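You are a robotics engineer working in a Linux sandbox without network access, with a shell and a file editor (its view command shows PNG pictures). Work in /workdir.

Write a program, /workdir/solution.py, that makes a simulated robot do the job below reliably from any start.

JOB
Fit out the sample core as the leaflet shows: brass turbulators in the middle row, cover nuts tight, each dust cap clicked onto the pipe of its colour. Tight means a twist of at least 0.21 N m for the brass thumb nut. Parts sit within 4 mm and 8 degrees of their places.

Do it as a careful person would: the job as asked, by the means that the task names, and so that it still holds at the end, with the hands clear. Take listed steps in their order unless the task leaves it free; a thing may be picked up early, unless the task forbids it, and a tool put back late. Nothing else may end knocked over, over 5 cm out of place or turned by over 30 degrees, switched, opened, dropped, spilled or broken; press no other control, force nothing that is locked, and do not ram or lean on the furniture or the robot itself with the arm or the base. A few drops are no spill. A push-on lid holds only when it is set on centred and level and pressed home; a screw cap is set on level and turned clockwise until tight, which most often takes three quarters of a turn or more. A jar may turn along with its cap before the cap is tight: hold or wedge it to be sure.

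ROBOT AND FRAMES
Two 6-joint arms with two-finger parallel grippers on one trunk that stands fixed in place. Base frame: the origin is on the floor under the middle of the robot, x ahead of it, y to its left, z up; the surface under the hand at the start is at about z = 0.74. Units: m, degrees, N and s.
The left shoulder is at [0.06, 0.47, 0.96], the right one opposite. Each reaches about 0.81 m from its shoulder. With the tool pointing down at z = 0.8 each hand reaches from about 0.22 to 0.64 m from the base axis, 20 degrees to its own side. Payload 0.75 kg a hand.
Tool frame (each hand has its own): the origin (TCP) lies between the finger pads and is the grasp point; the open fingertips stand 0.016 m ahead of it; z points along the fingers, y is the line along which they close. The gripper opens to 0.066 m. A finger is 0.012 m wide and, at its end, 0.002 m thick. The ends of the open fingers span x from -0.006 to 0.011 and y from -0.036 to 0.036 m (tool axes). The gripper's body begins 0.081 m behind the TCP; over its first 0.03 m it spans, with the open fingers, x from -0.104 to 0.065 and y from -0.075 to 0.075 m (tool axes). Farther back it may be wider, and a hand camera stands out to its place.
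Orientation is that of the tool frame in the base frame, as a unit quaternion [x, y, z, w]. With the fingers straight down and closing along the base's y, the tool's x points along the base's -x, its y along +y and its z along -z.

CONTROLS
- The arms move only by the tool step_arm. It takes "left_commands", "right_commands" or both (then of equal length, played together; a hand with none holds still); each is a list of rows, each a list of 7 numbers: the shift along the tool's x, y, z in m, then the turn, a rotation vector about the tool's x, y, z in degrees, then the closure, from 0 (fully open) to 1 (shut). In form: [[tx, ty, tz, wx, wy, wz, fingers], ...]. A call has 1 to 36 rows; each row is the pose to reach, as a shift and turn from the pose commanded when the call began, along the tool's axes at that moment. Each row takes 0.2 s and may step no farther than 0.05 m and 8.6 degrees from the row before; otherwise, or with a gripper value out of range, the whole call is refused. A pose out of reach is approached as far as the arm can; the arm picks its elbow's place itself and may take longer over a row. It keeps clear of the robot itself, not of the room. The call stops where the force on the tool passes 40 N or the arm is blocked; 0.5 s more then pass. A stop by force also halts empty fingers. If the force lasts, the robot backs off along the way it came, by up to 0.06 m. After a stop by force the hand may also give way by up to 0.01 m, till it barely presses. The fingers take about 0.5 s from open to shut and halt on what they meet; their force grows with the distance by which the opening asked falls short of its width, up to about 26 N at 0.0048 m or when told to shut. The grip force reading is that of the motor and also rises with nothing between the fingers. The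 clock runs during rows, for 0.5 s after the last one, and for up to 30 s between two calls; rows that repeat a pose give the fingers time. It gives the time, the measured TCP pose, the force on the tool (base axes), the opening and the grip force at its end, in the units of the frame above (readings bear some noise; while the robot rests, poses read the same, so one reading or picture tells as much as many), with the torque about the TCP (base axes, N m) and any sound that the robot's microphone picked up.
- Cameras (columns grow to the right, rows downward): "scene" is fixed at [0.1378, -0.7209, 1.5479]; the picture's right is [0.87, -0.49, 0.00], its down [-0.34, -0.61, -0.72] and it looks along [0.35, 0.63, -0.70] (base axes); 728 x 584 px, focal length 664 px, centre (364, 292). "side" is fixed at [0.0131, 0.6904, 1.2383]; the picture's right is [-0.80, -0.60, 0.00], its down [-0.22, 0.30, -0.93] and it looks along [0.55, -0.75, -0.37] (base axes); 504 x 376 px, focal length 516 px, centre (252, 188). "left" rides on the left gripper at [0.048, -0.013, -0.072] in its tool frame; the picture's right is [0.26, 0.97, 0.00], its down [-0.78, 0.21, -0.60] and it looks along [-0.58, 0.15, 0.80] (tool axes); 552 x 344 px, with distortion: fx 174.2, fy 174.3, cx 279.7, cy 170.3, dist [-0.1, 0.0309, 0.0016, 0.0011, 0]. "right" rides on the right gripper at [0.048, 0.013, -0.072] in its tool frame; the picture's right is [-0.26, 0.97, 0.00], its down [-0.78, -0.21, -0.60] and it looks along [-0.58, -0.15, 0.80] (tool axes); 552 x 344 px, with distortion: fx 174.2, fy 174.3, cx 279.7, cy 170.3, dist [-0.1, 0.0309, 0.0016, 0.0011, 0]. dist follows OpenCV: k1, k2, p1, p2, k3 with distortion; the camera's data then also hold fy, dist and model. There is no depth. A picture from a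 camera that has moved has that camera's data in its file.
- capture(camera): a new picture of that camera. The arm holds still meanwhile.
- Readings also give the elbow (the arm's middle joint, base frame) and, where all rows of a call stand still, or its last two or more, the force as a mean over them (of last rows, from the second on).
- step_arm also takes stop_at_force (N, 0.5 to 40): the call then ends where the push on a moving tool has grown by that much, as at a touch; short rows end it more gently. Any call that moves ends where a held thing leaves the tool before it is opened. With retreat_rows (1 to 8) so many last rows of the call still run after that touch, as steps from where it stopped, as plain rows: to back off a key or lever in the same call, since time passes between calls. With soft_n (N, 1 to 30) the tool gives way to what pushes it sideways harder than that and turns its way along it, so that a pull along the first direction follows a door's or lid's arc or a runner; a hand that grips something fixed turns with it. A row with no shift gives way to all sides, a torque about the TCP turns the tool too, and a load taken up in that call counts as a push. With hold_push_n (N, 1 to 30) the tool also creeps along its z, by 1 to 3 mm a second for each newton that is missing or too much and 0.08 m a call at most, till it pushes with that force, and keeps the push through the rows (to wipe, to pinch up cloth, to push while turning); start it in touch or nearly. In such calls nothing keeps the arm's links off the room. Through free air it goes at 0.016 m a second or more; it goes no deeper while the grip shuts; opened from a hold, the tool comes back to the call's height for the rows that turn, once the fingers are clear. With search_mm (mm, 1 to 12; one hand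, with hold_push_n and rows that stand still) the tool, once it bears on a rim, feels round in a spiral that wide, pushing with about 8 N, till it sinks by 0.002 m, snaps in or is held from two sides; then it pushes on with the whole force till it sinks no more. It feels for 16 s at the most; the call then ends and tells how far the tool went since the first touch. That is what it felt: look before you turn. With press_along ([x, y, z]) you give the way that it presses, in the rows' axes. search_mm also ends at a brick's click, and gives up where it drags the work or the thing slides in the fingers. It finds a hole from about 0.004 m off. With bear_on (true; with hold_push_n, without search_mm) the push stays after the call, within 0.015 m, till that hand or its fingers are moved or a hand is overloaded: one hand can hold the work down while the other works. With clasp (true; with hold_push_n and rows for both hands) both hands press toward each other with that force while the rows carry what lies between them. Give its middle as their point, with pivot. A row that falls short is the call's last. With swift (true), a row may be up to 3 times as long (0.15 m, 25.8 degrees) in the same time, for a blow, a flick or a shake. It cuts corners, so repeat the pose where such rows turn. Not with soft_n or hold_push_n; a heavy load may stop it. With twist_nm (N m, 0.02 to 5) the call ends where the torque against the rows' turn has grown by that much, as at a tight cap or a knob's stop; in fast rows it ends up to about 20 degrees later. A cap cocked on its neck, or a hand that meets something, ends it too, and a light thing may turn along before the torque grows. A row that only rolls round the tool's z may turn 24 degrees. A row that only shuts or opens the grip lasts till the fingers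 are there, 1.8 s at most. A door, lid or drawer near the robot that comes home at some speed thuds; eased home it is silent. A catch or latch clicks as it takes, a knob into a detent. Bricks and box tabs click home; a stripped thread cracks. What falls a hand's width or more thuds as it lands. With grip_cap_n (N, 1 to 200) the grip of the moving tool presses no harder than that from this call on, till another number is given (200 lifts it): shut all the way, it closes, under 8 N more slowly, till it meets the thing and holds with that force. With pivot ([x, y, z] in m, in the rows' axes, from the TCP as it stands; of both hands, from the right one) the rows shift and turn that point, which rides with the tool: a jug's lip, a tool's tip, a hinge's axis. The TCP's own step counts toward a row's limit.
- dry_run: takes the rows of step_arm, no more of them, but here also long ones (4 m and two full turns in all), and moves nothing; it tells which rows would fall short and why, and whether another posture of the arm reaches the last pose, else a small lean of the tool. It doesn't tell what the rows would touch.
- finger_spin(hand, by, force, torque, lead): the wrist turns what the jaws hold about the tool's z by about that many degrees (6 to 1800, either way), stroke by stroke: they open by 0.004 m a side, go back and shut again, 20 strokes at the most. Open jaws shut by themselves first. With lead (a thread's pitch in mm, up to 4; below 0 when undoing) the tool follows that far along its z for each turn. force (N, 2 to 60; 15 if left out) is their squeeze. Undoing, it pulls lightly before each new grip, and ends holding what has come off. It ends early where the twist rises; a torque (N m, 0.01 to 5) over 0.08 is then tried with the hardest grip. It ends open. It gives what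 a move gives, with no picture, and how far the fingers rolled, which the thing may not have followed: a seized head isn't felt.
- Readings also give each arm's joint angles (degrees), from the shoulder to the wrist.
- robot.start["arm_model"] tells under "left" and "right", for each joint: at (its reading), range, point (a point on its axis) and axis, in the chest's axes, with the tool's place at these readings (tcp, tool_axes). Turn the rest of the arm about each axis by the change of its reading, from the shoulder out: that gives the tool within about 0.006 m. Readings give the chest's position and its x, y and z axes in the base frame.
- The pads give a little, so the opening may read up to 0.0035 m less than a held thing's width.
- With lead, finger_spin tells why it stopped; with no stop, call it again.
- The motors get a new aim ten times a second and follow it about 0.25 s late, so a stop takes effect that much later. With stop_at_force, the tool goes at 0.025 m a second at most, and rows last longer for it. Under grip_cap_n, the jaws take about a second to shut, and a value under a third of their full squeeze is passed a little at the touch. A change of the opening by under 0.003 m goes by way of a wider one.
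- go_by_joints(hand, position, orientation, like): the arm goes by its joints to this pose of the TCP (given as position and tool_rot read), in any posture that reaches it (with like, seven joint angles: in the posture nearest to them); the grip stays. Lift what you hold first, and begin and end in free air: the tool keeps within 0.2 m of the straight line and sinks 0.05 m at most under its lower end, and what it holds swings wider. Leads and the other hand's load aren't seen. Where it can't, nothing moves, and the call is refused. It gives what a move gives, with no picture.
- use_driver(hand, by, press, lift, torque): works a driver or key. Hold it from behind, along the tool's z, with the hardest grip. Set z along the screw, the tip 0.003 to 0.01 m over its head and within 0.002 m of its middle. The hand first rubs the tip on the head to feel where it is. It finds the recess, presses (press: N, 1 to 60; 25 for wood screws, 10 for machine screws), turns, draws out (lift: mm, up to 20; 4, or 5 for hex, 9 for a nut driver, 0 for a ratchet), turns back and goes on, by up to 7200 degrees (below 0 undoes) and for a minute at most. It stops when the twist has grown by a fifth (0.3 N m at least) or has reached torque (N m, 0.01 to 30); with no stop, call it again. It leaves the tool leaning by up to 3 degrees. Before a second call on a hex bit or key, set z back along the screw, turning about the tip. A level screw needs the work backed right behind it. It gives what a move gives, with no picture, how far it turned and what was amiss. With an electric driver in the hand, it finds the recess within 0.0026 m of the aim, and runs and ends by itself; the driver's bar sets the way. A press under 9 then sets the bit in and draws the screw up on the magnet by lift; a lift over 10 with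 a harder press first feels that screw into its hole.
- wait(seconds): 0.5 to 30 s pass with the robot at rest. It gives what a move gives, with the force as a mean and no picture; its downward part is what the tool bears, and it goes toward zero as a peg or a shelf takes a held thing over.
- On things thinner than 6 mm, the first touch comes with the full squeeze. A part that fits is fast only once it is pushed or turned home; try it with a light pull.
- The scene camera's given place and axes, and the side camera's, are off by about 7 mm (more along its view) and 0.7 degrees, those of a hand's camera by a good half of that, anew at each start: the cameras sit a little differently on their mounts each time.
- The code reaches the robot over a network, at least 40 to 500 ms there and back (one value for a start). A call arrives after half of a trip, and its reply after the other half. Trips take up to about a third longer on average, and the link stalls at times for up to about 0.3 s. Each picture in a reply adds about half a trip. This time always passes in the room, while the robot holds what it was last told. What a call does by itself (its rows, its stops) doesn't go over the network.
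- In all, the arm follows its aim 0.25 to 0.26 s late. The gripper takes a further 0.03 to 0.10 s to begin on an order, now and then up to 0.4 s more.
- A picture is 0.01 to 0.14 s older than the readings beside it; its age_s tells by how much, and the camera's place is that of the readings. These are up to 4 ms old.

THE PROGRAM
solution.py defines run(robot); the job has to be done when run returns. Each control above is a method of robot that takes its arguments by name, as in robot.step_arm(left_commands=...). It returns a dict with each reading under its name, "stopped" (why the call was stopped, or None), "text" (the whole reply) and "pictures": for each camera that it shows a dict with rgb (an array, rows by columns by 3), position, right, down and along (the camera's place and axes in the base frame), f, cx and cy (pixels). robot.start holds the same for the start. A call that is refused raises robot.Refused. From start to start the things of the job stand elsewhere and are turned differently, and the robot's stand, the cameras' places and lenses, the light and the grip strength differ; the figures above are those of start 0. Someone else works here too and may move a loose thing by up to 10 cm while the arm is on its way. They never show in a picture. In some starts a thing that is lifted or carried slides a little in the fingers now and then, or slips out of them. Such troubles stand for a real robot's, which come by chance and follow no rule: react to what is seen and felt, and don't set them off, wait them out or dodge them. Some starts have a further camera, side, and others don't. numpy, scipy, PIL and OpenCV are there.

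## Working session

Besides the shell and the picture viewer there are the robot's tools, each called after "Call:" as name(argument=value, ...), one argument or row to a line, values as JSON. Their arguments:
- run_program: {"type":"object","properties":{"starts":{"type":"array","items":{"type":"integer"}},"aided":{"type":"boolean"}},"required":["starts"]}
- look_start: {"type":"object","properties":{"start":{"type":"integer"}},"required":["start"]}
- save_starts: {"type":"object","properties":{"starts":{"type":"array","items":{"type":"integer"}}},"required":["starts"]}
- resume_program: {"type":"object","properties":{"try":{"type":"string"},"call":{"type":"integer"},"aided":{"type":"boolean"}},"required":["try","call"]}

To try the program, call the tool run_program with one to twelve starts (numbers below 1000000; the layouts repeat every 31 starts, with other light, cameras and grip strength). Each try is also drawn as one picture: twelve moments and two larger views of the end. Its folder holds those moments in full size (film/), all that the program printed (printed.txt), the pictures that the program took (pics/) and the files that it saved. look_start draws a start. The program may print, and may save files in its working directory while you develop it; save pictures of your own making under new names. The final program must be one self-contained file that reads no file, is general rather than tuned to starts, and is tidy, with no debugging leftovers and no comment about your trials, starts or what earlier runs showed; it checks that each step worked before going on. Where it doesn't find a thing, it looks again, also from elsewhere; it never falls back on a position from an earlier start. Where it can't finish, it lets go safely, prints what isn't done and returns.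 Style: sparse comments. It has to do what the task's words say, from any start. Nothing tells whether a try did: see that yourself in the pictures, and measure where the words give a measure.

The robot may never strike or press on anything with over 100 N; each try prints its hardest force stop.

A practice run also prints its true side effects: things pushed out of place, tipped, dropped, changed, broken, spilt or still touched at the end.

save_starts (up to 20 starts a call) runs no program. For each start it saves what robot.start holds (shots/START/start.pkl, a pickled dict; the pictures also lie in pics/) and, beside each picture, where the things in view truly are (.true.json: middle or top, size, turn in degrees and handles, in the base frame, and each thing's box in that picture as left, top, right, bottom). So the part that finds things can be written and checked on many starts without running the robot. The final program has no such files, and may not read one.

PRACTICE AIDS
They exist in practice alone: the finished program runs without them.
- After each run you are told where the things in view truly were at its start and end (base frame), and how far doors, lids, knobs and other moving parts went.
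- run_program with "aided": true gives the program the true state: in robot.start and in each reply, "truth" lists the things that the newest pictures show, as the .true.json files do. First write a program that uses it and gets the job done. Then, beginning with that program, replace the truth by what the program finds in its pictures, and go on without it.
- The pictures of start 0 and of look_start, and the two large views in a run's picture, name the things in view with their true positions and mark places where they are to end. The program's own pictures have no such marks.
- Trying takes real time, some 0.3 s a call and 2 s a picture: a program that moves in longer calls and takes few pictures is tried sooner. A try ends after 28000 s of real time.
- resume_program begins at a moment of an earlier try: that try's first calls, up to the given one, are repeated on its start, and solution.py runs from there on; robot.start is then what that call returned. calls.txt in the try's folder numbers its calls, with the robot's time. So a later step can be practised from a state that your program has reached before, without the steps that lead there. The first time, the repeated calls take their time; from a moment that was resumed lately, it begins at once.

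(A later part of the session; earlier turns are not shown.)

```bash
cd /workdir; cat src/g_plates.py src/h_small.py
```

```text
# ---------------------------------------------------------------- gasket and cover

LYING = np.array([1, 1, 0.3, 0.1, 0.1, 1])


def tip_grip(point, azimuth, lean, depth):
    """The tool's pose with the pads over a point and the fingertips this far below it."""
    return flat(point - (depth + TIP_GAP) * Z, azimuth) @ tab_grip(lean)


class Plate:
    """A part that goes over the two studs; its frame is in its top face, with the holes on y."""

    def __init__(self, bench):
        self.bench, self.arm = bench, bench.right
        self.T = self.held = None
        self.holes = np.array(STUDS) - self.thick * Z
        self.underside = np.array([(x, y, -self.thick) for x in np.linspace(-0.061, 0.061, 9)
                                   for y in np.linspace(-0.1, 0.1, 15)])

    def fit_lying(self, view, places):
        fits = [refine(view, self.model, inv(view.pose) @ T, sigmas(4 * MM, 2 * DEG) * LYING) for T in places]
        fit = max(fits, key=lambda f: f.count)
        return levelled(view.pose @ fit.T) if fit.count > 90 and fit.share > 0.68 else None

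    def find(self):
        guess = put(self.bench.core, self.near) * (X + Y) + self.rest * Z if self.T is None else self.T[:3, 3]
        for shift, distance in ((0, 0.26), (-0.08 * Y, 0.3), (0.08 * Y, 0.3), (-0.08 * X, 0.33), (0.08 * X, 0.33)):
            view = self.bench.regard(self.arm, guess + shift, distance)
            T = self.fit_lying(view, scan(view, self.model, guess, (0.2, 0.2), np.arange(-90, 90, 4) * DEG, keep=3))
            if T is not None:
                self.T = flat([*T[:2, 3], self.rest], wrap(yaw_of(T), np.pi))
                return
        raise Trouble("the %s is not in sight" % self.name)

    def drawn_in(self, T):
        """The shift toward the shoulder after which the arm can raise the part."""
        inward = -heading(self.arm.bearing(T[:3, 3]))
        return next(s * inward for s in np.arange(0, 0.4, 0.01)
                    if self.arm.burden(shifted(T, s * inward), self.weight) < LIFTABLE or not self.weight)

    def plan(self):
        arm, place = self.arm, self.bench.core @ frame(self.seat * Z)
        options = [(np.inf, None)]
        for cost, grip in self.grips():
            T = self.T @ grip
            cost += arm.strain(T) + arm.strain(shifted(place @ grip, (STUD + 0.012) * Z))
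            if cost < np.inf:
                near = shifted(T, self.drawn_in(T))
                cost += arm.strain(near) + 0.3 * arm.strain(shifted(near, 0.1 * Z)) + apart(T, near, 0.05, 1)
                options.append((cost, grip))
        cost, grip = min(options, key=lambda option: option[0])
        if cost == np.inf:
            raise Trouble("the %s is out of reach" % self.name)
        return grip

    def draw_in(self):
        """Slides the held part nearer, along a free lane; to get there, the elbow lifts it aside."""
        arm, blocks, lanes = self.arm, self.bench.all_blocks(), []
        shift = self.drawn_in(arm.tool)
        for turn in np.arange(0, -45, -3) * DEG:
            swing = flat(arm.chain.shoulder, turn) @ frame(-arm.chain.shoulder)
            swept = [put(swing @ shifted(self.T, t * shift), self.underside) for t in np.linspace(0 if turn else 0.3, 1, 6)]
            lanes.append((min(gaps(np.vstack(swept) + 9 * MM * Z, blocks).min(), 7 * MM) + 0.002 * turn, turn, swing))
        _, turn, swing = max(lanes, key=lambda lane: lane[0])
        down = arm.tool
        if turn:
            arm.weight, up = self.weight, arm.hoisted(down, 0.028)
            arm.go(up, pace=0.006)
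            arm.follow([arm.q - t * np.eye(6)[0] for t in steps_to(-turn, 2 * DEG)], lag=KEPT)
            arm.weight = 0.0
            arm.go(swing @ down, pace=0.005)
        arm.go(swing @ shifted(down, shift), pace=0.008)

    def pick(self):
        arm = self.arm
        self.find()
        grip = self.plan()
        arm.travel(shifted(self.T @ grip, 0.05 * Z), FLOOR, self.width + 0.016)
        T = appears(arm.look(), self.model, self.T)
        if T is None:
            raise Slipped("the %s has moved" % self.name)
        self.T = levelled(T)
        arm.dock(self.T @ grip, [PINCH], np.array([30, 16, 6, 0]) * MM, 0.8 * MM, 2)
        self.held = arm.take(self.T, self.underside, self.width)
        if norm(self.drawn_in(arm.tool)):
            self.draw_in()
        arm.weight = self.weight
        arm.go(shifted(arm.tool, 0.05 * Z), pace=0.01)

    def in_hand(self):
        """How the part lies in the fingers now."""
        view, T, sigma = self.arm.look(), inv(self.arm.mount) @ self.held, sigmas(2 * MM, 2 * DEG)
        fit = refine(view, self.held_model, T, sigma, (6, 4, 3, 2, 1.5))
        if fit.share < 0.65:
            moved = search(view, self.held_model, T, np.diag(sigma), 1.5 * MM)
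            fit = max(fit, refine(view, self.held_model, moved, sigma, (3, 2, 1.5)), key=lambda f: f.count)
        return self.arm.mount @ fit.T if fit.share > 0.45 else self.held

    def depth(self):
        """How far the higher of the two holes has come down its stud."""
        return STUD - put(inv(self.bench.core) @ self.arm.tool @ self.in_hand(), self.holes)[:, 2].max() - self.hollow

    def at_depth(self, depth, wobble=np.eye(4)):
        return self.bench.core @ frame((STUD + self.thick - self.hollow - depth) * Z) @ wobble @ inv(self.held)

    def thread(self):
        """Lowers the part over the studs, circling lightly and ever wider while it rests on them."""
        arm = self.arm
        for heights, within in ((np.arange(self.hollow + 13 * MM, 8 * MM, -5 * MM), MM), (np.array([6, 4, 2]) * MM, 0.5 * MM)):
            self.held = self.in_hand()
            arm.dock(self.at_depth(0), put(self.held, self.holes), heights, within, 2)
        turns = np.linspace(0, 4 * np.pi, 21)
        for n, radius in enumerate(np.array([0, 2, 3, 4, 5, 6, 7]) * MM):
            depth = (5 + n) * MM
            arm.go(*[self.at_depth(depth, flat(size * heading(a + n), 5 * size * np.sin((1.5 + n % 2) * a)))
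                     for a, size in zip(turns, radius * np.sin(turns / 4) ** 2) if radius or not a], pace=0.003, lag=KEPT)
            if self.depth() > 4.2 * MM:
                arm.go(self.at_depth(self.release), pace=0.004, lag=KEPT)
                if self.depth() > self.release - 7 * MM:
                    return
        raise Trouble("the %s does not go over the studs" % self.name)

    def fit(self):
        arm = self.arm
        self.pick()
        self.held = self.in_hand()
        over = self.at_depth(-0.02 - self.hollow)
        arm.travel(shifted(over, 0.01 * Z - 0.2 * Y - 0.03 * X), over[2, 3] - arm.tool[2, 3] + arm.lowest(arm.tool))
        arm.go(shifted(over, -2 * MM * heading(arm.bearing(over[:3, 3]))), pace=0.025)
        self.thread()
        arm.let_go(self.width + 0.008, 0.05)


class Gasket(Plate):
    name, near, rest, weight = "gasket", np.array([-0.09, -0.28, 0]), TABLE + STAND + GASKET, 0.0
    thick = seat = GASKET
    width = HALF_SHEET[1] - HALF_WINDOW[1]
    model = held_model = staticmethod(gasket_model)
    hollow, release = 0.0, 22 * MM

    def grips(self):
        for along in np.array([0, -12, -24, -36]) * MM:
            for lean in np.arange(0, 53, 3) * DEG:
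                yield ((along / 0.03) ** 2 + (lean / (40 * DEG)) ** 2,
                       tip_grip(np.array([along, self.width / 2 - HALF_SHEET[1], 0]), 0, lean, 7 * MM))

    def fit(self):
        super().fit()
        self.bench.standing.append(block(self.T, (0.069, 0.057), -GASKET))


class Cover(Plate):
    name, near, rest, weight = "cover", np.array([0.12, -0.28, 0]), TABLE + COVER, 0.45
    thick, seat = COVER, GASKET + COVER
    width = 2 * NOZZLE_RADIUS
    model = staticmethod(cover_model)
    held_model = staticmethod(functools.partial(cover_model, hue=ANY))
    hollow, release = 20.5 * MM, 16 * MM

    def grips(self):
        for azimuth in np.arange(-10, 81, 5) * DEG:
            for lean in np.arange(15, 59, 3) * DEG:
                yield (lean / (40 * DEG)) ** 2, tip_grip(5 * MM * heading(azimuth) * np.sin(lean), azimuth, lean, -5 * MM)

    def fit(self):
        super().fit()
        top = self.bench.core @ frame(self.seat * Z)
        self.bench.standing += [block(top, HALF_COVER, 0), block(top, (0, 0), NOZZLE, NOZZLE_RADIUS)]
        self.bench.floor = top[2, 3] + NOZZLE + 0.014


# ---------------------------------------------------------------- nuts and caps

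PITCH, TIGHT = 1.25 * MM, 0.21


@functools.cache
def side_grip(lean, depth):
    """The tool's pose on an upright round thing, in the frame of its top face, with the fingertips this far down it."""
    T = tab_grip(lean)
    return frame(-(T[:3, :3] @ PAD) * (X + Y) + (T[2, 3] - TIP_GAP - depth) * Z, T[:3, :3])


def circling(radius):
    """A level path that winds out to a radius and back."""
    return [radius * np.sin(a / 4) ** 2 * heading(a) for a in np.linspace(0, 2 * TURN, 21 if radius else 1)]


class Fitting:
    """A nut or a cap on its way from the table to the top of a post; its frame is in its top face."""

    def __init__(self, bench, kind, post):
        self.bench, self.kind, self.post = bench, kind, post
        self.top = put(bench.core, post)
        self.wide = 2 * kind.radius + 0.014
        self.arm = self.held = None

    def grip(self, lean):
        return side_grip(lean, self.depth)

    def face(self, arm, p, lean):
        return arm.face(p, self.grip(lean), self.bench.all_blocks(p), lambda _: self.wide)

    def pick(self, arm, p, lean, azimuth):
        self.arm, bench = arm, self.bench
        bench.call_on(arm)
        arm.travel(flat(p + 0.04 * Z, azimuth) @ self.grip(lean), bench.floor, self.wide)
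        bench.lying = [(kind, q) for kind, q in bench.lying if q is not p]
        p = self.kind.sight(arm.look(), p)
        if p is None:
            raise Slipped("the %s has moved" % self.kind.name)
        arm.dock(flat(p, azimuth) @ self.grip(lean), [PAD], np.array([26, 14, 5, 0]) * MM, 0.8 * MM, 2)
        self.held = arm.take(flat(p, azimuth), [-self.kind.height * Z], 2 * self.kind.radius - MM)
        self.held[1, 3] = 0
        arm.go(shifted(arm.tool, 0.04 * Z), pace=0.012, hold=0)

    def hover(self, p, azimuth):
        """Brings the held part over a point, and makes sure how it lies in the fingers."""
        arm = self.arm
        arm.travel(self.over(p + 0.025 * Z, azimuth), self.bench.floor)
        view, T = arm.look(), inv(arm.mount) @ self.held
        sigma = np.r_[2 * MM, 0.4 * MM, 2 * MM, 0.5 * DEG, 2 * DEG, 1e-3]
        fits = [refine(view, self.kind.model, start, sigma)
                for start in (T, search(view, self.kind.model, T, np.diag(1.5 * sigma), MM, 200))]
        self.held = arm.mount @ max(fits, key=lambda fit: fit.count + 5 * (fit is fits[0])).T
        view.hide(put(inv(arm.mount) @ self.held, self.kind.rims), 2)
        return view

    def over(self, p, azimuth):
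        """The tool's pose that stands the held part on a point."""
        return flat(p + self.kind.height * Z, azimuth) @ inv(self.held)

    def hand_on(self, giver, taker, p):
        """Moves the part to a free place on the table that both arms reach."""
        blocks = self.bench.all_blocks(p)
        places = np.array([(x, y, p[2]) for x in np.arange(0.33, 0.46, 0.02) for y in np.arange(-0.12, 0.13, 0.02)])
        room = gaps(places - 0.1 * Z, blocks, False)
        far = [max(norm((place - arm.chain.shoulder)[:2]) for arm in (giver, taker)) for place in places]
        place = places[np.argmax(np.minimum(room, 0.08) - 0.5 * np.maximum(far, 0.57))]
        plans = [(self.face(giver, p, lean), giver.face(place, self.grip(lean), blocks, lambda _: self.wide), lean)
                 for lean in LEANS]
        (first, pick), (second, put_down), lean = min(plans, key=lambda plan: plan[0][0] + plan[1][0])
        if first + second == np.inf:
            raise Trouble("the %s is out of reach" % self.kind.name)
        self.pick(giver, p, lean, pick)
        foot = place - self.kind.height * Z
        self.hover(foot, put_down)
        giver.dock(self.over(foot, put_down), [PAD], np.array([14, 6, 1, -2.5]) * MM, 3 * MM, 0)
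        giver.let_go(self.wide, 0.04)
        self.bench.lying.append((self.kind, place))

    def fetch(self):
        """Picks the part up with the arm and the lean that suit its place, and gives the azimuth to begin with."""
        ends = {(arm, lean): self.way_on(arm, lean) for arm in self.bench.arms for lean in LEANS}
        (taker, _), (least, _) = min(ends.items(), key=lambda item: item[1][0])
        if least == np.inf:
            raise Trouble("the place of the %s is out of reach" % self.kind.name)
        for handed in (False, True):
            parts = self.bench.find_round(self.kind)
            plans = [(cost + first, arm, p, lean, pick, azimuth) for (arm, lean), (cost, azimuth) in ends.items()
                     if cost < least + 8 for p in parts for first, pick in [self.face(arm, p, lean)]]
            cost, *plan, azimuth = min(plans, key=lambda plan: plan[0])
            if cost < least + 10 or handed and cost < np.inf:
                self.pick(*plan)
                return azimuth
            giver = next(arm for arm in self.bench.arms if arm is not taker)
            self.hand_on(giver, taker, min(parts, key=lambda p: abs(p[1])))
        raise Trouble("the %s is out of reach" % self.kind.name)

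    def approach(self, azimuth):
        """Lowers the held part until it all but touches the post."""
        seat = frame((GASKET + COVER) * Z)
        cover = appears(self.hover(self.top, azimuth), covered_model, self.bench.core @ seat)
        if cover is not None:
            self.top = put(cover @ inv(seat), self.post)
        self.arm.dock(self.over(self.top, azimuth), put(self.held, [-self.kind.height * Z]),
                      np.array([16, 10, 6, 4]) * MM, 0.5 * MM, 3)
        self.arm.go(self.over(self.top - MM * Z, azimuth), pace=0.003, hold=1, lag=KEPT)

    def rub(self, radius, azimuth, force):
        """Circles the held part on the post's top, bearing lightly on it."""
        self.arm.go(*[self.over(self.top + d - MM * Z, azimuth) for d in circling(radius)], pace=0.003, lag=KEPT, press=force)

    def foot(self):
        """Where the held part's foot is, from the post's top."""
        return put(self.arm.tool @ self.held, -self.kind.height * Z) - self.top


class Nut(Fitting):
    depth = 10.5 * MM

    def arc(self, arm, lean):
        """The azimuths through which the hand can swing about the stud, clockwise."""
        blocks, runs = self.bench.all_blocks(), [[]]
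        for azimuth in arm.bearing(self.top) + np.arange(66, -67, -6) * DEG:
            T = flat(self.top + 6 * MM * Z, azimuth) @ self.grip(lean)
            if arm.strain(shifted(T, 0.012 * Z)) < 3.3 and arm.crowding(T, self.wide, blocks) < 1:
                runs[-1].append(azimuth)
            else:
                runs.append([])
        return max(runs, key=len)

    def way_on(self, arm, lean):
        arc = self.arc(arm, lean)
        return (200 / len(arc) + (lean / (40 * DEG)) ** 2, arc) if len(arc) > 9 else (np.inf, None)

    def holds(self, azimuth):
        """Whether the stud keeps the nut from being shifted sideways."""
        feet = []
        for side in (1, -1, 0):
            self.arm.go(self.over(self.top + 5 * MM * side * heading(azimuth + TURN / 4), azimuth), pace=0.003, lag=KEPT)
            feet.append(self.foot())
        self.note('span %.1f' % (norm(feet[0] - feet[1]) / MM))
        return norm(feet[0] - feet[1]) < 5.5 * MM

    def start(self, arc):
        """Sets the nut on the stud, and turns it until the thread has taken it."""
        arm = self.arm
        for radius in np.array([0, 2.5, 3.5, 3, 4.5]) * MM:
            self.approach(arc[0])
            self.rub(radius, arc[0], 2.5)
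            arm.follow(arm.joints([self.over(self.top - MM * Z, azimuth) for azimuth in arc]), press=2.5)
            self.note('first')
            if self.holds(arc[-1]):
                self.turned = arc[0] - arc[-1]
                return arm.let_go(self.wide - 0.003)
        raise Trouble("a thumb nut does not take the thread")

    def stroke(self, arc, lean, twist):
        """Grips the nut at the start of an arc and turns it through that; True if this twist stops it."""
        arm, grip = self.arm, self.grip(lean)
        middle = self.top + (NUT - min(PITCH * self.turned / TURN, STUD - GASKET - COVER - MM) - MM) * Z
        now = arc[0] - (arc[0] + 0.5 - yaw_of(arm.tool @ inv(grip))) % TURN + 0.5
        back = np.linspace(now, arc[0], 2 + int(abs(now - arc[0]) / (7 * DEG)))
        arm.follow(arm.joints([flat(middle + MM * Z, azimuth) @ grip for azimuth in back]), 1 - (self.wide - 0.003) / OPEN)
        arm.grip(0, rows=3)
        if abs(arm.opening - 2 * NUT_RADIUS) > 6 * MM:
            raise Slipped("the thumb nut is not on its stud")
        A = arm.tool @ inv(grip)
        arm.follow(arm.joints([flat(middle, azimuth) @ grip for azimuth in arc[1:]]), hold=1, twist_nm=twist)
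        B, stopped = arm.tool @ inv(grip), "torque" in (arm.stopped or "")
        turn = wrap(yaw_of(A) - yaw_of(B))
        self.turned += turn
        if turn > 40 * DEG and not stopped:  # the gripped nut leads the hand round the stud's true axis
            R = rot(-turn * Z)[:2, :2]
            axis = np.linalg.solve(np.eye(2) - R, B[:2, 3] - R @ A[:2, 3])
            self.top[:2] += 0.6 * np.clip(axis - self.top[:2], -3 * MM, 3 * MM)
        self.note('stroke %.0f %.0f %s %.2f' % (self.turned / DEG, turn / DEG, stopped, twist))
        arm.grip(self.wide - 0.003, rows=2)
        return stopped

    def tighten(self):
        """Runs the nut down in long strokes, tightens it in short ones, and makes sure of the twist."""
        lean = min(LEANS, key=lambda lean: self.way_on(self.arm, lean)[0])
        arc = self.arc(self.arm, lean)
        shorts = [np.linspace(arc[0], arc[0] - 34 * DEG, 10) - ahead for ahead in np.array([0, 10, 20]) * DEG]
        while self.turned < 6.05 * TURN:
            if self.stroke(arc, lean, 0.15) and self.turned > 5.6 * TURN:
                break
        for _ in range(4):
            for short in 2 * shorts:
                self.stroke(short, lean, 0.5)
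            if any(self.stroke(short, lean, TIGHT + 0.02) for short in shorts):
                return
        raise Trouble("a thumb nut does not get tight")

    def fit(self):
        self.start(self.fetch())
        self.tighten()
        self.arm.let_go(self.wide, 0.04)
        self.bench.standing.append(block(frame(self.top), (0, 0), 7 * MM, NUT_RADIUS))


class Cap(Fitting):
    depth = 9 * MM

    def way_on(self, arm, lean):
        cost, azimuth = self.face(arm, self.top + 4 * MM * Z, lean)
        return cost + (lean / (35 * DEG)) ** 2, azimuth

    def slip_on(self, azimuth):
        """Lowers the cap over the pipe, circling lightly while it rests on the rim."""
        for radius in np.array([0, 2, 3, 4, 5]) * MM:
            self.rub(radius, azimuth, 3)
            self.note('slip')
            if self.foot()[2] < -3 * MM:
                self.arm.go(self.over(self.top - 10 * MM * Z, azimuth), pace=0.003, lag=KEPT, press=2)
                self.note('on')
                if self.foot()[2] < -6.5 * MM:
                    return True
        return False

    def press(self, forces):
        """Presses down ever harder until the cap snaps on, or the hand slides."""
        arm, start = self.arm, self.arm.tool
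        arm.heard = ""
        for force in forces:
            arm.push(force)
            self.note('press %d' % force)
            if "snap" in arm.heard or norm((arm.tool - start)[:3, 3]) > 7 * MM:
                break
        arm.push(0)
        self.note('eased')

    def clicked(self):
        return self.arm.heard.rfind("snap") > self.arm.heard.rfind("pop")

    def thumb(self, azimuth, lean):
        """Presses on the cap's top with the shut fingertips."""
        arm = self.arm
        goal = tip_grip(self.top + (CAP - 12 * MM) * Z, azimuth, lean, 0.0)
        arm.travel(shifted(goal, 0.02 * Z), self.top[2] + 0.02, 0.0)
        arm.dock(goal, [PINCH], np.array([12, 6, 2, -2]) * MM, 2 * MM, 0)
        self.press((10, 16, 22, 28, 34))
        arm.go(shifted(arm.tool, 0.04 * Z), pace=0.012)

    def fit(self):
        azimuth = self.fetch()
        arm = self.arm
        for _ in range(3):
            self.approach(azimuth)
            if self.slip_on(azimuth):
                break
        else:
            raise Trouble("the %s does not go over its pipe" % self.kind.name)
        self.press((8, 12, 16, 20, 24))
        arm.let_go(self.wide - 0.004, 0.04)
        for _ in range(3):
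            if self.clicked():
                return
            self.thumb(azimuth, np.arccos(-self.held[2, 2]))
        raise Trouble("the %s does not click" % self.kind.name)
```

```bash
cd /workdir; cat harness.py mk.sh nl.sh x12.py x18.py; echo ------; cat dev.py mock.py t63.py
```

```text
# ---- development harness
import pickle as _pk, time as _tm, traceback as _tb
np.set_printoptions(precision=2, suppress=True, linewidth=220)
_F = open('log.txt', 'w'); _LOG = []; _MV = []; _N = [0]
def PR(*a): print('[%d]' % _N[0], *a, file=_F, flush=True)
class _Rb:
    def __init__(s, r): s.r = r; s.start = r.start; s.Refused = r.Refused; s.truth = r.start.get('truth')
    def __getattr__(s, k):
        f = getattr(s.r, k)
        def call(**kw):
            r = f(**kw); _N[0] += 1
            if r.get('truth'): s.truth = r['truth']
            if k != 'capture':
                ex = [l for l in r['text'].split('\n') if l and not l.startswith(('time_s', 'left_', 'right_', 'chest', 'left joints', 'right joints', 'truth', 'stops so far'))]
                if ex or r['stopped']: PR('   >>', k, r['stopped'], str(ex)[:500])
            return r
        return call
_look = Arm.look
def _l(s, *a, **k):
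    v = _look(s, *a, **k)
    _LOG.append(dict(n=_N[0], side=s.side, rgb=v.rgb, read=v.read, pose=v.pose, q=v.q, tool=s.tool, mount=s.mount, opening=s.opening, f=v.f, c=v.c, dist=v.dist, truth=getattr(s.robot, 'truth', None)))
    return v
Arm.look = _l
def _rec(s, q0, what, o=''):
    r = s.reply
    _MV.append(dict(n=_N[0], side=s.side, q0=q0, q=s.q, aim=s.aim, way=s.way.copy(), F=s.force, M=r[s.side + '_moment'], rows=what, op=s.opening, t=r['time_s']))
    PR('  mv', s.side[0], what, s.tool[:3, 3] * 1e3, 'q', np.round(s.q / DEG), 'lag', (s.aim - s.q) / DEG, 'F', s.force, 'M', r[s.side + '_moment'], 'op %.1f %.1f' % (s.opening * 1e3, r[s.side + '_gripper_force']), 't', r['time_s'], o or '')
_send, _swing = Arm.send, Arm.swing_to
def _s(s, aims, closure=None, **o):
    q0 = s.q; r = _send(s, aims, closure, **o); _rec(s, q0, len(aims), o); return r
def _sw(s, aim):
    q0 = s.q; r = _swing(s, aim); _rec(s, q0, 0); return r
Arm.send, Arm.swing_to = _s, _sw
_BENCH = []
_binit = Bench.__init__
def _bi(s, *a): _binit(s, *a); _BENCH.append(s)
Bench.__init__ = _bi
def _wrap(body):
    def run(robot):
        try: body(_Rb(robot))
        except Exception: PR(_tb.format_exc()); print(_tb.format_exc().strip().split("\n")[-1])
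        b = _BENCH[-1]
        for e in _LOG: e.pop('rgb')
        _pk.dump(dict(pics=_LOG, moves=_MV, core=b.core, arms={a.side: dict(offset=a.offset, mount=a.mount) for a in b.arms}), open('log.pkl', 'wb'))
    return run
#!/bin/bash
cd /workdir; cat src/[a-y]_*.py harness.py "$@" > solution.py; python -c "import ast;ast.parse(open('solution.py').read())"
#!/bin/bash
# nl.sh run [from to width]: notes without moves
awk -v a=${2:-0} -v b=${3:-99999} '{n=substr($1,2)+0} (n>=a&&n<=b)||$1!~/^\[/' runs/$1/log.txt | grep -v -e ' mv ' -e 'None \[.stops so far' | sed -e 's/  */ /g' -e 's/\[ /[/g' -e 's/ lag \[[^]]*\]//' -e 's/ M \[[^]]*, / Mz [/' -e 's/ F \[[^]]*\]//' -e 's/\(>> [a-z_]* .\{70\}\).*/\1/' | cut -c1-${4:-200}
def TR(rb,name='nut'):
    return [(np.round(np.array(t['centre'])*1e3).astype(int).tolist(),t['yaw'],t['tilt']) for t in (rb.truth or []) if name in t['name']]
_ih=Plate.in_hand
def ih(s):
    held=s.held;h=_ih(s);a=s.arm;_LOG[-1].update(held=h,name=s.name)
    W=inv(s.bench.core)@a.tool@h
    PR('INHAND',s.name,untwist(inv(held)@h)/sigmas(MM,DEG),_FT[-1].count,'%.2f'%_FT[-1].share,'holes',(put(W,s.holes)-STUDS-(STUD-s.hollow)*Z).ravel()*1e3,'op %.1f'%(a.opening*1e3));return h
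Plate.in_hand=ih
_FT=[];_refine=refine
def refine(*a,**k):
    f=_refine(*a,**k);_FT.append(f);return f
_pl=Plate.plan
def pl(s):
    g=_pl(s);PR('PLAN',s.name,untwist(s.T)/sigmas(MM,DEG),g[:3,3]*1e3,'lean %.0f az %.0f'%(np.degrees(np.arccos(-g[2,2])),np.degrees(np.arctan2(-g[0,1],g[1,1]))),'draw',s.drawn_in(s.T@g));return g
Plate.plan=pl
_appears=appears
def appears(v,m,T,*a):
    r=_appears(v,m,T,*a);PR('APPEARS',None if r is None else untwist(inv(T)@r)/sigmas(MM,DEG),_FT[-1].count,'%.2f'%_FT[-1].share);_LOG[-1].update(app=(getattr(m,'__name__',''),_FT[-1].T));return r
_fp=Fitting.pick
def fp(s,arm,p,lean,az):
    PR('PICK',s.kind.name,arm.side,p*1e3,'lean %.0f az %.0f'%(lean/DEG,az/DEG));_fp(s,arm,p,lean,az)
Fitting.pick=fp
_fh=Fitting.hover
def fh(s,p,az):
    h=s.held;v=_fh(s,p,az);_LOG[-1].update(held=s.held,name=s.kind.name);PR('HOVER',p*1e3,'az %.0f'%(az/DEG),untwist(inv(h)@s.held)/sigmas(MM,DEG),[(f.count,round(f.share,2)) for f in _FT[-2:]]);return v
Fitting.hover=fh
_fa=Fitting.approach
def fa(s,az):
    _fa(s,az);s.note('docked')
Fitting.approach=fa
def fn(s,w):
    if not hasattr(s,'turned'):s.turned=0
    a=s.arm;r=a.reply
    if w=='gripped':return
    if a.robot.truth is not None and (not w.startswith('stroke') or s.turned>2000*DEG):a.look()
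    if w.startswith('stroke') and s.turned<2000*DEG and 'True' not in w:return
    PR('NOTE',w,(put(a.tool@s.held,-s.kind.height*Z)-s.top)*1e3,'op %.1f'%(a.opening*1e3),'Fo',np.round(a.force),'M',r[a.side+'_moment'],'lag',(a.aim-a.q)[3:]/DEG,[t for t in TR(a.robot,s.kind.name.split()[-1]) if t[0][2]>790 and abs(t[0][1]-s.top[1]*1e3)<40])
Fitting.note=fn
def TY(rb,p):
    return [(np.round(np.array(t['centre'])*1e3).astype(int).tolist(),t['yaw'],t['tilt']) for t in (rb.truth or []) if 'turb' in t['name'] and norm(np.array(t['centre'][:2])-p[:2])<.02]
def ODD(rb):
    return [(t['name'][:11],np.round(np.array(t['centre'])*1e3).astype(int).tolist(),t['yaw'],t['tilt']) for t in (rb.truth or []) if t['tilt']>3]
_mv=Turbulators.move
def mv(s,arm,a,b,plan):
    H=s.slots+s.tubes;PR('MOVE',arm.side,H.index(a),H.index(b)-12,a.metal,'%.1f'%plan[0],np.array(plan[1:])/DEG,'skew %.0f'%(wrap(plan[2]-a.yaw,np.pi)/DEG));_mv(s,arm,a,b,plan)
Turbulators.move=mv
_tih=Turbulators.in_hand
def tih(s,arm,held,d):
    h=_tih(s,arm,held,d);PR('BLADE',None if h is None else (put(inv(held)@h,-BLADE*Z)+BLADE*Z)*1e3,'%.2f'%_CL[-1],'op %.1f'%(arm.opening*1e3),ODD(arm.robot));_LOG[-1].update(held=held);return h
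Turbulators.in_hand=tih
_CL=[];_match=match
def match(*a):
    r=_match(*a);_CL.append(r[1]);return r
def lost(B,e):
    a=B.busy;PR('LOST',repr(e),a.tool[:3,3]*1e3);a.let_go(.03,.03);a.look();B.robot.capture(camera='scene');PR('  odd',ODD(B.robot))
def fill(s,row,metal):
    B=s.bench
    for tube in row:
        for n in range(2):
            try:
                for leg in s.route(tube,row,metal):s.move(*leg)
                break
            except Slipped as e:
                lost(B,e);B.call_on(B.left);s.read_rack(B.face_rack() or B.left.look());PR('rack',[h.metal for h in s.slots],ODD(B.robot))
                B.regard(B.left,B.core[:3,3],.2);PR('  odd',ODD(B.robot))
            except Trouble as e:
                lost(B,e);break
    c=np.mean([h.p for h in row],0);B.regard(B.busy,c,.16,0,30*DEG);_LOG[-1].update(row=[(h.p,h.yaw,h.metal) for h in s.tubes])
    PR('ROW',[(round(h.yaw/DEG),TY(B.robot,h.p)) for h in row])
Turbulators.fill=fill
def body(robot):
    B=Bench(robot);L,R=B.arms
    B.calibrate(R);B.calibrate(L)
    PR('core',untwist(B.core)/sigmas(MM,DEG))
    T=Turbulators(B);PR('rack',untwist(B.rack)/sigmas(MM,DEG),[h.metal for h in T.slots])
    T.run()
    B.standing+=[h.block() for h in T.tubes if h.metal]
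    PR(B.find_rounds([THUMB_NUT,THUMB_NUT,RED_CAP,BLUE_CAP]),[(k.name,p*1e3) for k,p in B.lying])
    steps=[P(B).fit for P in(Gasket,Cover)]+[Nut(B,THUMB_NUT,s+STUD*Z).fit for s in STUDS[::-1]]+[Cap(B,k,p).fit for k,p in zip((RED_CAP,BLUE_CAP),PIPES)]
    for n,step in enumerate(steps):
        try: B.persist(step);PR('DONE',n)
        except Trouble as e:
            print('failed',n,e);lost(B,e)
            if n<2:break
        if n in(0,1):B.regard(B.busy,B.core[:3,3],.22);PR('  odd',ODD(robot))
    for a in B.arms:B.regard(a,B.core[:3,3],.22)
    B.park(B.busy)
run=_wrap(body)
------
import pickle,json,glob,os,sys,time
import numpy as np,cv2
from mont import mont
np.set_printoptions(precision=2,suppress=True,linewidth=220)
for _f in sorted(glob.glob('/workdir/src/[a-y]_*.py')): exec(compile(open(_f).read(),_f,'exec'))
def start(s): return pickle.load(open(f'/workdir/shots/{s}/start.pkl','rb'))
def truth(s):
    T={}
    for c in ('scene','side','left','right'):
        for t in json.load(open(f'/workdir/shots/{s}/pics/000_{c}.true.json'))['things']: T[(t['name'],tuple(t['centre']))]=t
    return list(T.values())
def draw(view,items,k=2,gamma=.8,crop=None):
    im=(255*(view.rgb[...,::-1]/255.)**gamma).astype(np.uint8)
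    im=cv2.resize(im,None,fx=k,fy=k,interpolation=cv2.INTER_CUBIC)
    for model,T in items:
        e=edges_of(model,T);t,a,st,sh=find_edges(view,T,e,1.5);uv=view.project(put(T,e.P));m=np.abs(np.sum((t-uv)*a,1))
        for u,s,h,d in zip(uv,st,sh,m):
            if np.abs(u).max()<2000: cv2.circle(im,tuple(int(x*16) for x in (u+.5)*k-.5),14,(0,255,0) if s>.25 and d<.9 else (0,0,255) if h else (255,128,0),-1,cv2.LINE_AA,4)
    return im if crop is None else im[int(crop[1]*k):int(crop[3]*k),int(crop[0]*k):int(crop[2]*k)]
def runviews(run):
    L=pickle.load(open(f'/workdir/runs/{run}/log.pkl','rb'))
    fs=[f for f in sorted(glob.glob(f'/workdir/runs/{run}/pics/*.png'),key=lambda f:int(os.path.basename(f).split('_')[0])) if not os.path.basename(f).startswith('000') and f.endswith(('left.png','right.png'))]
    V=[]
    for f,p in zip(fs[-len(L['pics']):],L['pics']):
        r=p['read'];v=View(dict(rgb=cv2.imread(f)[...,::-1],position=r[:3,3],right=r[:3,0],down=r[:3,1],along=r[:3,2],f=p['f'][0],fy=p['f'][1],cx=p['c'][0]+.5,cy=p['c'][1]+.5,dist=p['dist']))
        v.pose=p['pose'];v.file=f
        for k in('n','side','q','tool','mount','opening','truth'): setattr(v,k,p[k])
        v.log=p
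        for side in(-1,1):
            for hull in FINGER_HULLS: v.hide(put(inv(v.mount),filled(finger_points(v.opening,side,hull))))
        V.append(v)
    return L,V
def zoom(v,p,half=40,k=6,gamma=.8,items=()):
    u=v.project(put(inv(v.pose),p));h=np.broadcast_to(half,2);x=int(np.clip(u[0]-h[0],0,v.size[0]-2*h[0]));y=int(np.clip(u[1]-h[1],0,v.size[1]-2*h[1]))
    return draw(v,items,k,gamma,(x,y,x+2*h[0],y+2*h[1]))
def posed(run):
    L,V=runviews(run);s=start(int(run.split('start')[1])%31)
    for v in V:
        ch=Chain(s['arm_model'][v.side],np.round(s['chest position'],2));a=L['arms'][v.side]
        v.tool=ch.forward(v.q+a['offset'])[0];v.mount=a['mount'];v.pose=v.tool@v.mount
    return L,V
def measure(make,th,sig,items,reaches=(4,3,2,1.5,1.5),slack=(.3*MM,.06*DEG)):
    """items: (view, place of the model in the room); th shared"""
    th=np.array(th,float);th0=th.copy();n=len(th);T0=[inv(v.pose)@P for v,P in items];Ts=list(T0);sig=np.maximum(np.broadcast_to(sig,n),1e-8)
    for reach in reaches:
        H=np.diag(sig**-2.);g=-(th-th0)/sig**2;loc=[];al=[]
        for (v,_),T,P0 in zip(items,Ts,T0):
            eye=inv(T)[:3,3];e=make(th)(eye).done();t,a,st,sh=find_edges(v,T,e,reach)
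            f=lambda P,T:np.sum((v.project(put(T,P))-t)*a,1)
            r=f(e.P,T);Jt=[]
            for d in np.eye(n)*1e-7:
                P=make(th+d)(eye).done().P;Jt.append((f(P,T)-r)/1e-7 if len(P)==len(r) else r*0)
            Jt=np.column_stack(Jt);Jp=np.column_stack([(f(e.P,twist(d)@T)-r)/1e-6 for d in np.eye(6)*1e-6])
            w=st/(1+(r/(.4*reach))**2)**2/.4**2;W=sigmas(*slack)**-2
            A=Jp.T@(Jp*w[:,None])+np.diag(W);B=Jp.T@(Jt*w[:,None]);gp=-Jp.T@(w*r)-W*untwist(T@inv(P0));Ai=np.linalg.inv(A)
            H=H+Jt.T@(Jt*w[:,None])-B.T@Ai@B;g=g-Jt.T@(w*r)-B.T@Ai@gp;loc.append((Ai,B,gp));al+=list(np.abs(r[st>.25]))
        d=np.linalg.solve(H,g);th=th+d;Ts=[twist(Ai@(gp-B@d))@T for T,(Ai,B,gp) in zip(Ts,loc)]
    return th,Ts,(round(np.median(al),2),len(al)),np.sqrt(np.diag(np.linalg.inv(H)))
def plan(v,T,half,step=.25*MM,gamma=.8):
    li,seen,g=v.plan_view(inv(v.pose)@T,half,step)
    return np.ascontiguousarray((255*np.clip(li,0,1)**(gamma/2.2)).astype(np.uint8)[::-1,::-1,::-1])
from dev import *
CORES=pickle.load(open('/workdir/cores.pkl','rb'))
def mock(s):
    st=start(s);B=Bench.__new__(Bench);arms=[]
    for side in('left','right'):
        a=Arm.__new__(Arm);a.side=side;a.sign=1 if side=='left' else -1
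        a.chain=Chain(st['arm_model'][side],np.round(st['chest position'],2));a.offset=np.zeros(6);a.weight=0
        c=hand_cloud(OPEN,a.sign)[0];a.hull=c[ConvexHull(c).vertices];a.load=np.zeros((0,3));arms.append(a)
    B.left,B.right=B.arms=arms;B.survey=Survey(arms);x,y,w=CORES[s];B.survey.core=flat([x,y,SHEET],w*DEG)
    B.lying=[];B.standing=[];B.busy=None;B.floor=SHEET+STUD+.014
    tr=truth(s);tb=[t for t in tr if 'turb' in t['name']];P=np.array([t['centre'][:2] for t in tb])
    best=(9,)
    for yaw in np.arange(-50,51,.5)*DEG:
        S=put(flat(0,yaw),SLOTS)[:,:2]
        for k in range(12):
            o=P[0]-S[k];d=np.linalg.norm(P[:,None]-(S+o),axis=2);e=d.min(1).mean()
            if e<best[0]:best=(e,yaw,o,d.argmin(1))
    B.rack=flat([*best[2],SHEET],best[1]);B.metals=[None]*12
    for t,k in zip(tb,best[3]):B.metals[k]=t['name'].split()[0]
    B.tr=tr
    return B
if __name__=='__main__':
    for s in range(31):
        B=mock(s);print(s,B.core[:2,3],B.rack[:2,3],'%.0f'%(yaw_of(B.rack)/DEG),''.join((m or '.')[0] for m in B.metals))
from dev import *
ims=[]
for run,p,lo,hi in(('034_start0',[.306,-.313,.754],500,535),('034_start25',[.273,-.075,.754],483,512),('034_start30',[.416,-.063,.747],585,620)):
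    L,V=posed(run);p=np.array(p);off=L['core'][:3,3]-np.array({'034_start0':[.535,-.07,.812],'034_start25':[.535,-.02,.812],'034_start30':[.585,-.07,.812]}[run]);p=p+off
    k=0
    for v in V:
        P=put(inv(v.pose),p);uv=v.project(P)
        if lo<=v.n<=hi and P[2]>0 and v.sees(uv[None],15)[0] and k<5:
            print(run,v.n,v.side,'%.2f'%norm(P));ims.append(zoom(v,p,30,5));k+=1
mont(ims,cols=5)
```

```bash
cd /workdir; for s in 0 25 30; do echo == $s; grep -n -i -e 'left the tool' -e LOST -e 'thud' -e 'PICK' runs/034_start$s/log.txt | cut -c1-220 | head -20; done; python t63.py
```

```text
== 0
350:[360] PICK thumb nut right [375.89 -38.54 754.99] lean 6 az 54
487:[493] PICK thumb nut right [ 282.41 -316.35  755.  ] lean 39 az 110
514:[530] LOST Trouble('no thumb nut is in sight') [301.21 215.6  927.32]
518:[534] PICK red cap left [320.61 -41.34 756.99] lean 24 az -63
550:[563] PICK blue cap right [428.42  99.6  756.98] lean 39 az 47
== 25
326:[336] PICK thumb nut right [282.28 -88.56 754.99] lean 9 az 55
337:[348] PICK thumb nut right [ 467.9  -161.56  754.99] lean 12 az 47
491:[507] LOST Trouble('no thumb nut is in sight') [295.7  257.09 930.69]
495:[511] PICK red cap left [390.89  31.06 757.  ] lean 15 az -53
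535:[548] PICK blue cap left [529.   133.24 756.99] lean 12 az -81
545:[561] PICK blue cap right [449.97 110.44 756.99] lean 57 az 36
== 30
386:[392]    >> step_arm stopped in row 8 (right hand): the held thing left the tool; the commanded pose is now the measured one ['stopped in row 8 (right hand): the held thing left the tool; the commanded pose is now th
433:[437] PICK thumb nut right [ 476.27 -104.21  754.99] lean 33 az 11
441:[446]    >> step_arm stopped in row 2 (right hand): the held thing left the tool; the commanded pose is now the measured one ['stopped in row 2 (right hand): the held thing left the tool; the commanded pose is now th
445:[449] PICK thumb nut right [ 491.64 -237.76  754.99] lean 33 az -7
586:[587] PICK thumb nut left [417.03 -62.18 754.99] lean 51 az -31
593:[595] PICK thumb nut left [417.05 -62.57 754.99] lean 51 az -31
600:[603] PICK thumb nut left [417.23 -62.56 754.99] lean 51 az -31
607:[611] PICK thumb nut left [417.32 -62.08 754.99] lean 51 az -31
612:[616] LOST Slipped('the thumb nut has moved') [414.34 -62.15 820.77]
616:[620] PICK red cap left [466.39 -40.89 757.  ] lean 33 az -51
654:[655] PICK blue cap right [426.44  30.37 756.99] lean 21 az 54
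034_start0 515 right 0.26
034_start25 484 right 0.25
034_start25 489 left 0.33
034_start25 492 right 0.33
034_start25 495 left 0.29
034_start25 507 left 0.44
034_start30 587 right 0.28
034_start30 590 left 0.10
034_start30 595 right 0.29
034_start30 598 left 0.10
034_start30 603 right 0.28
```

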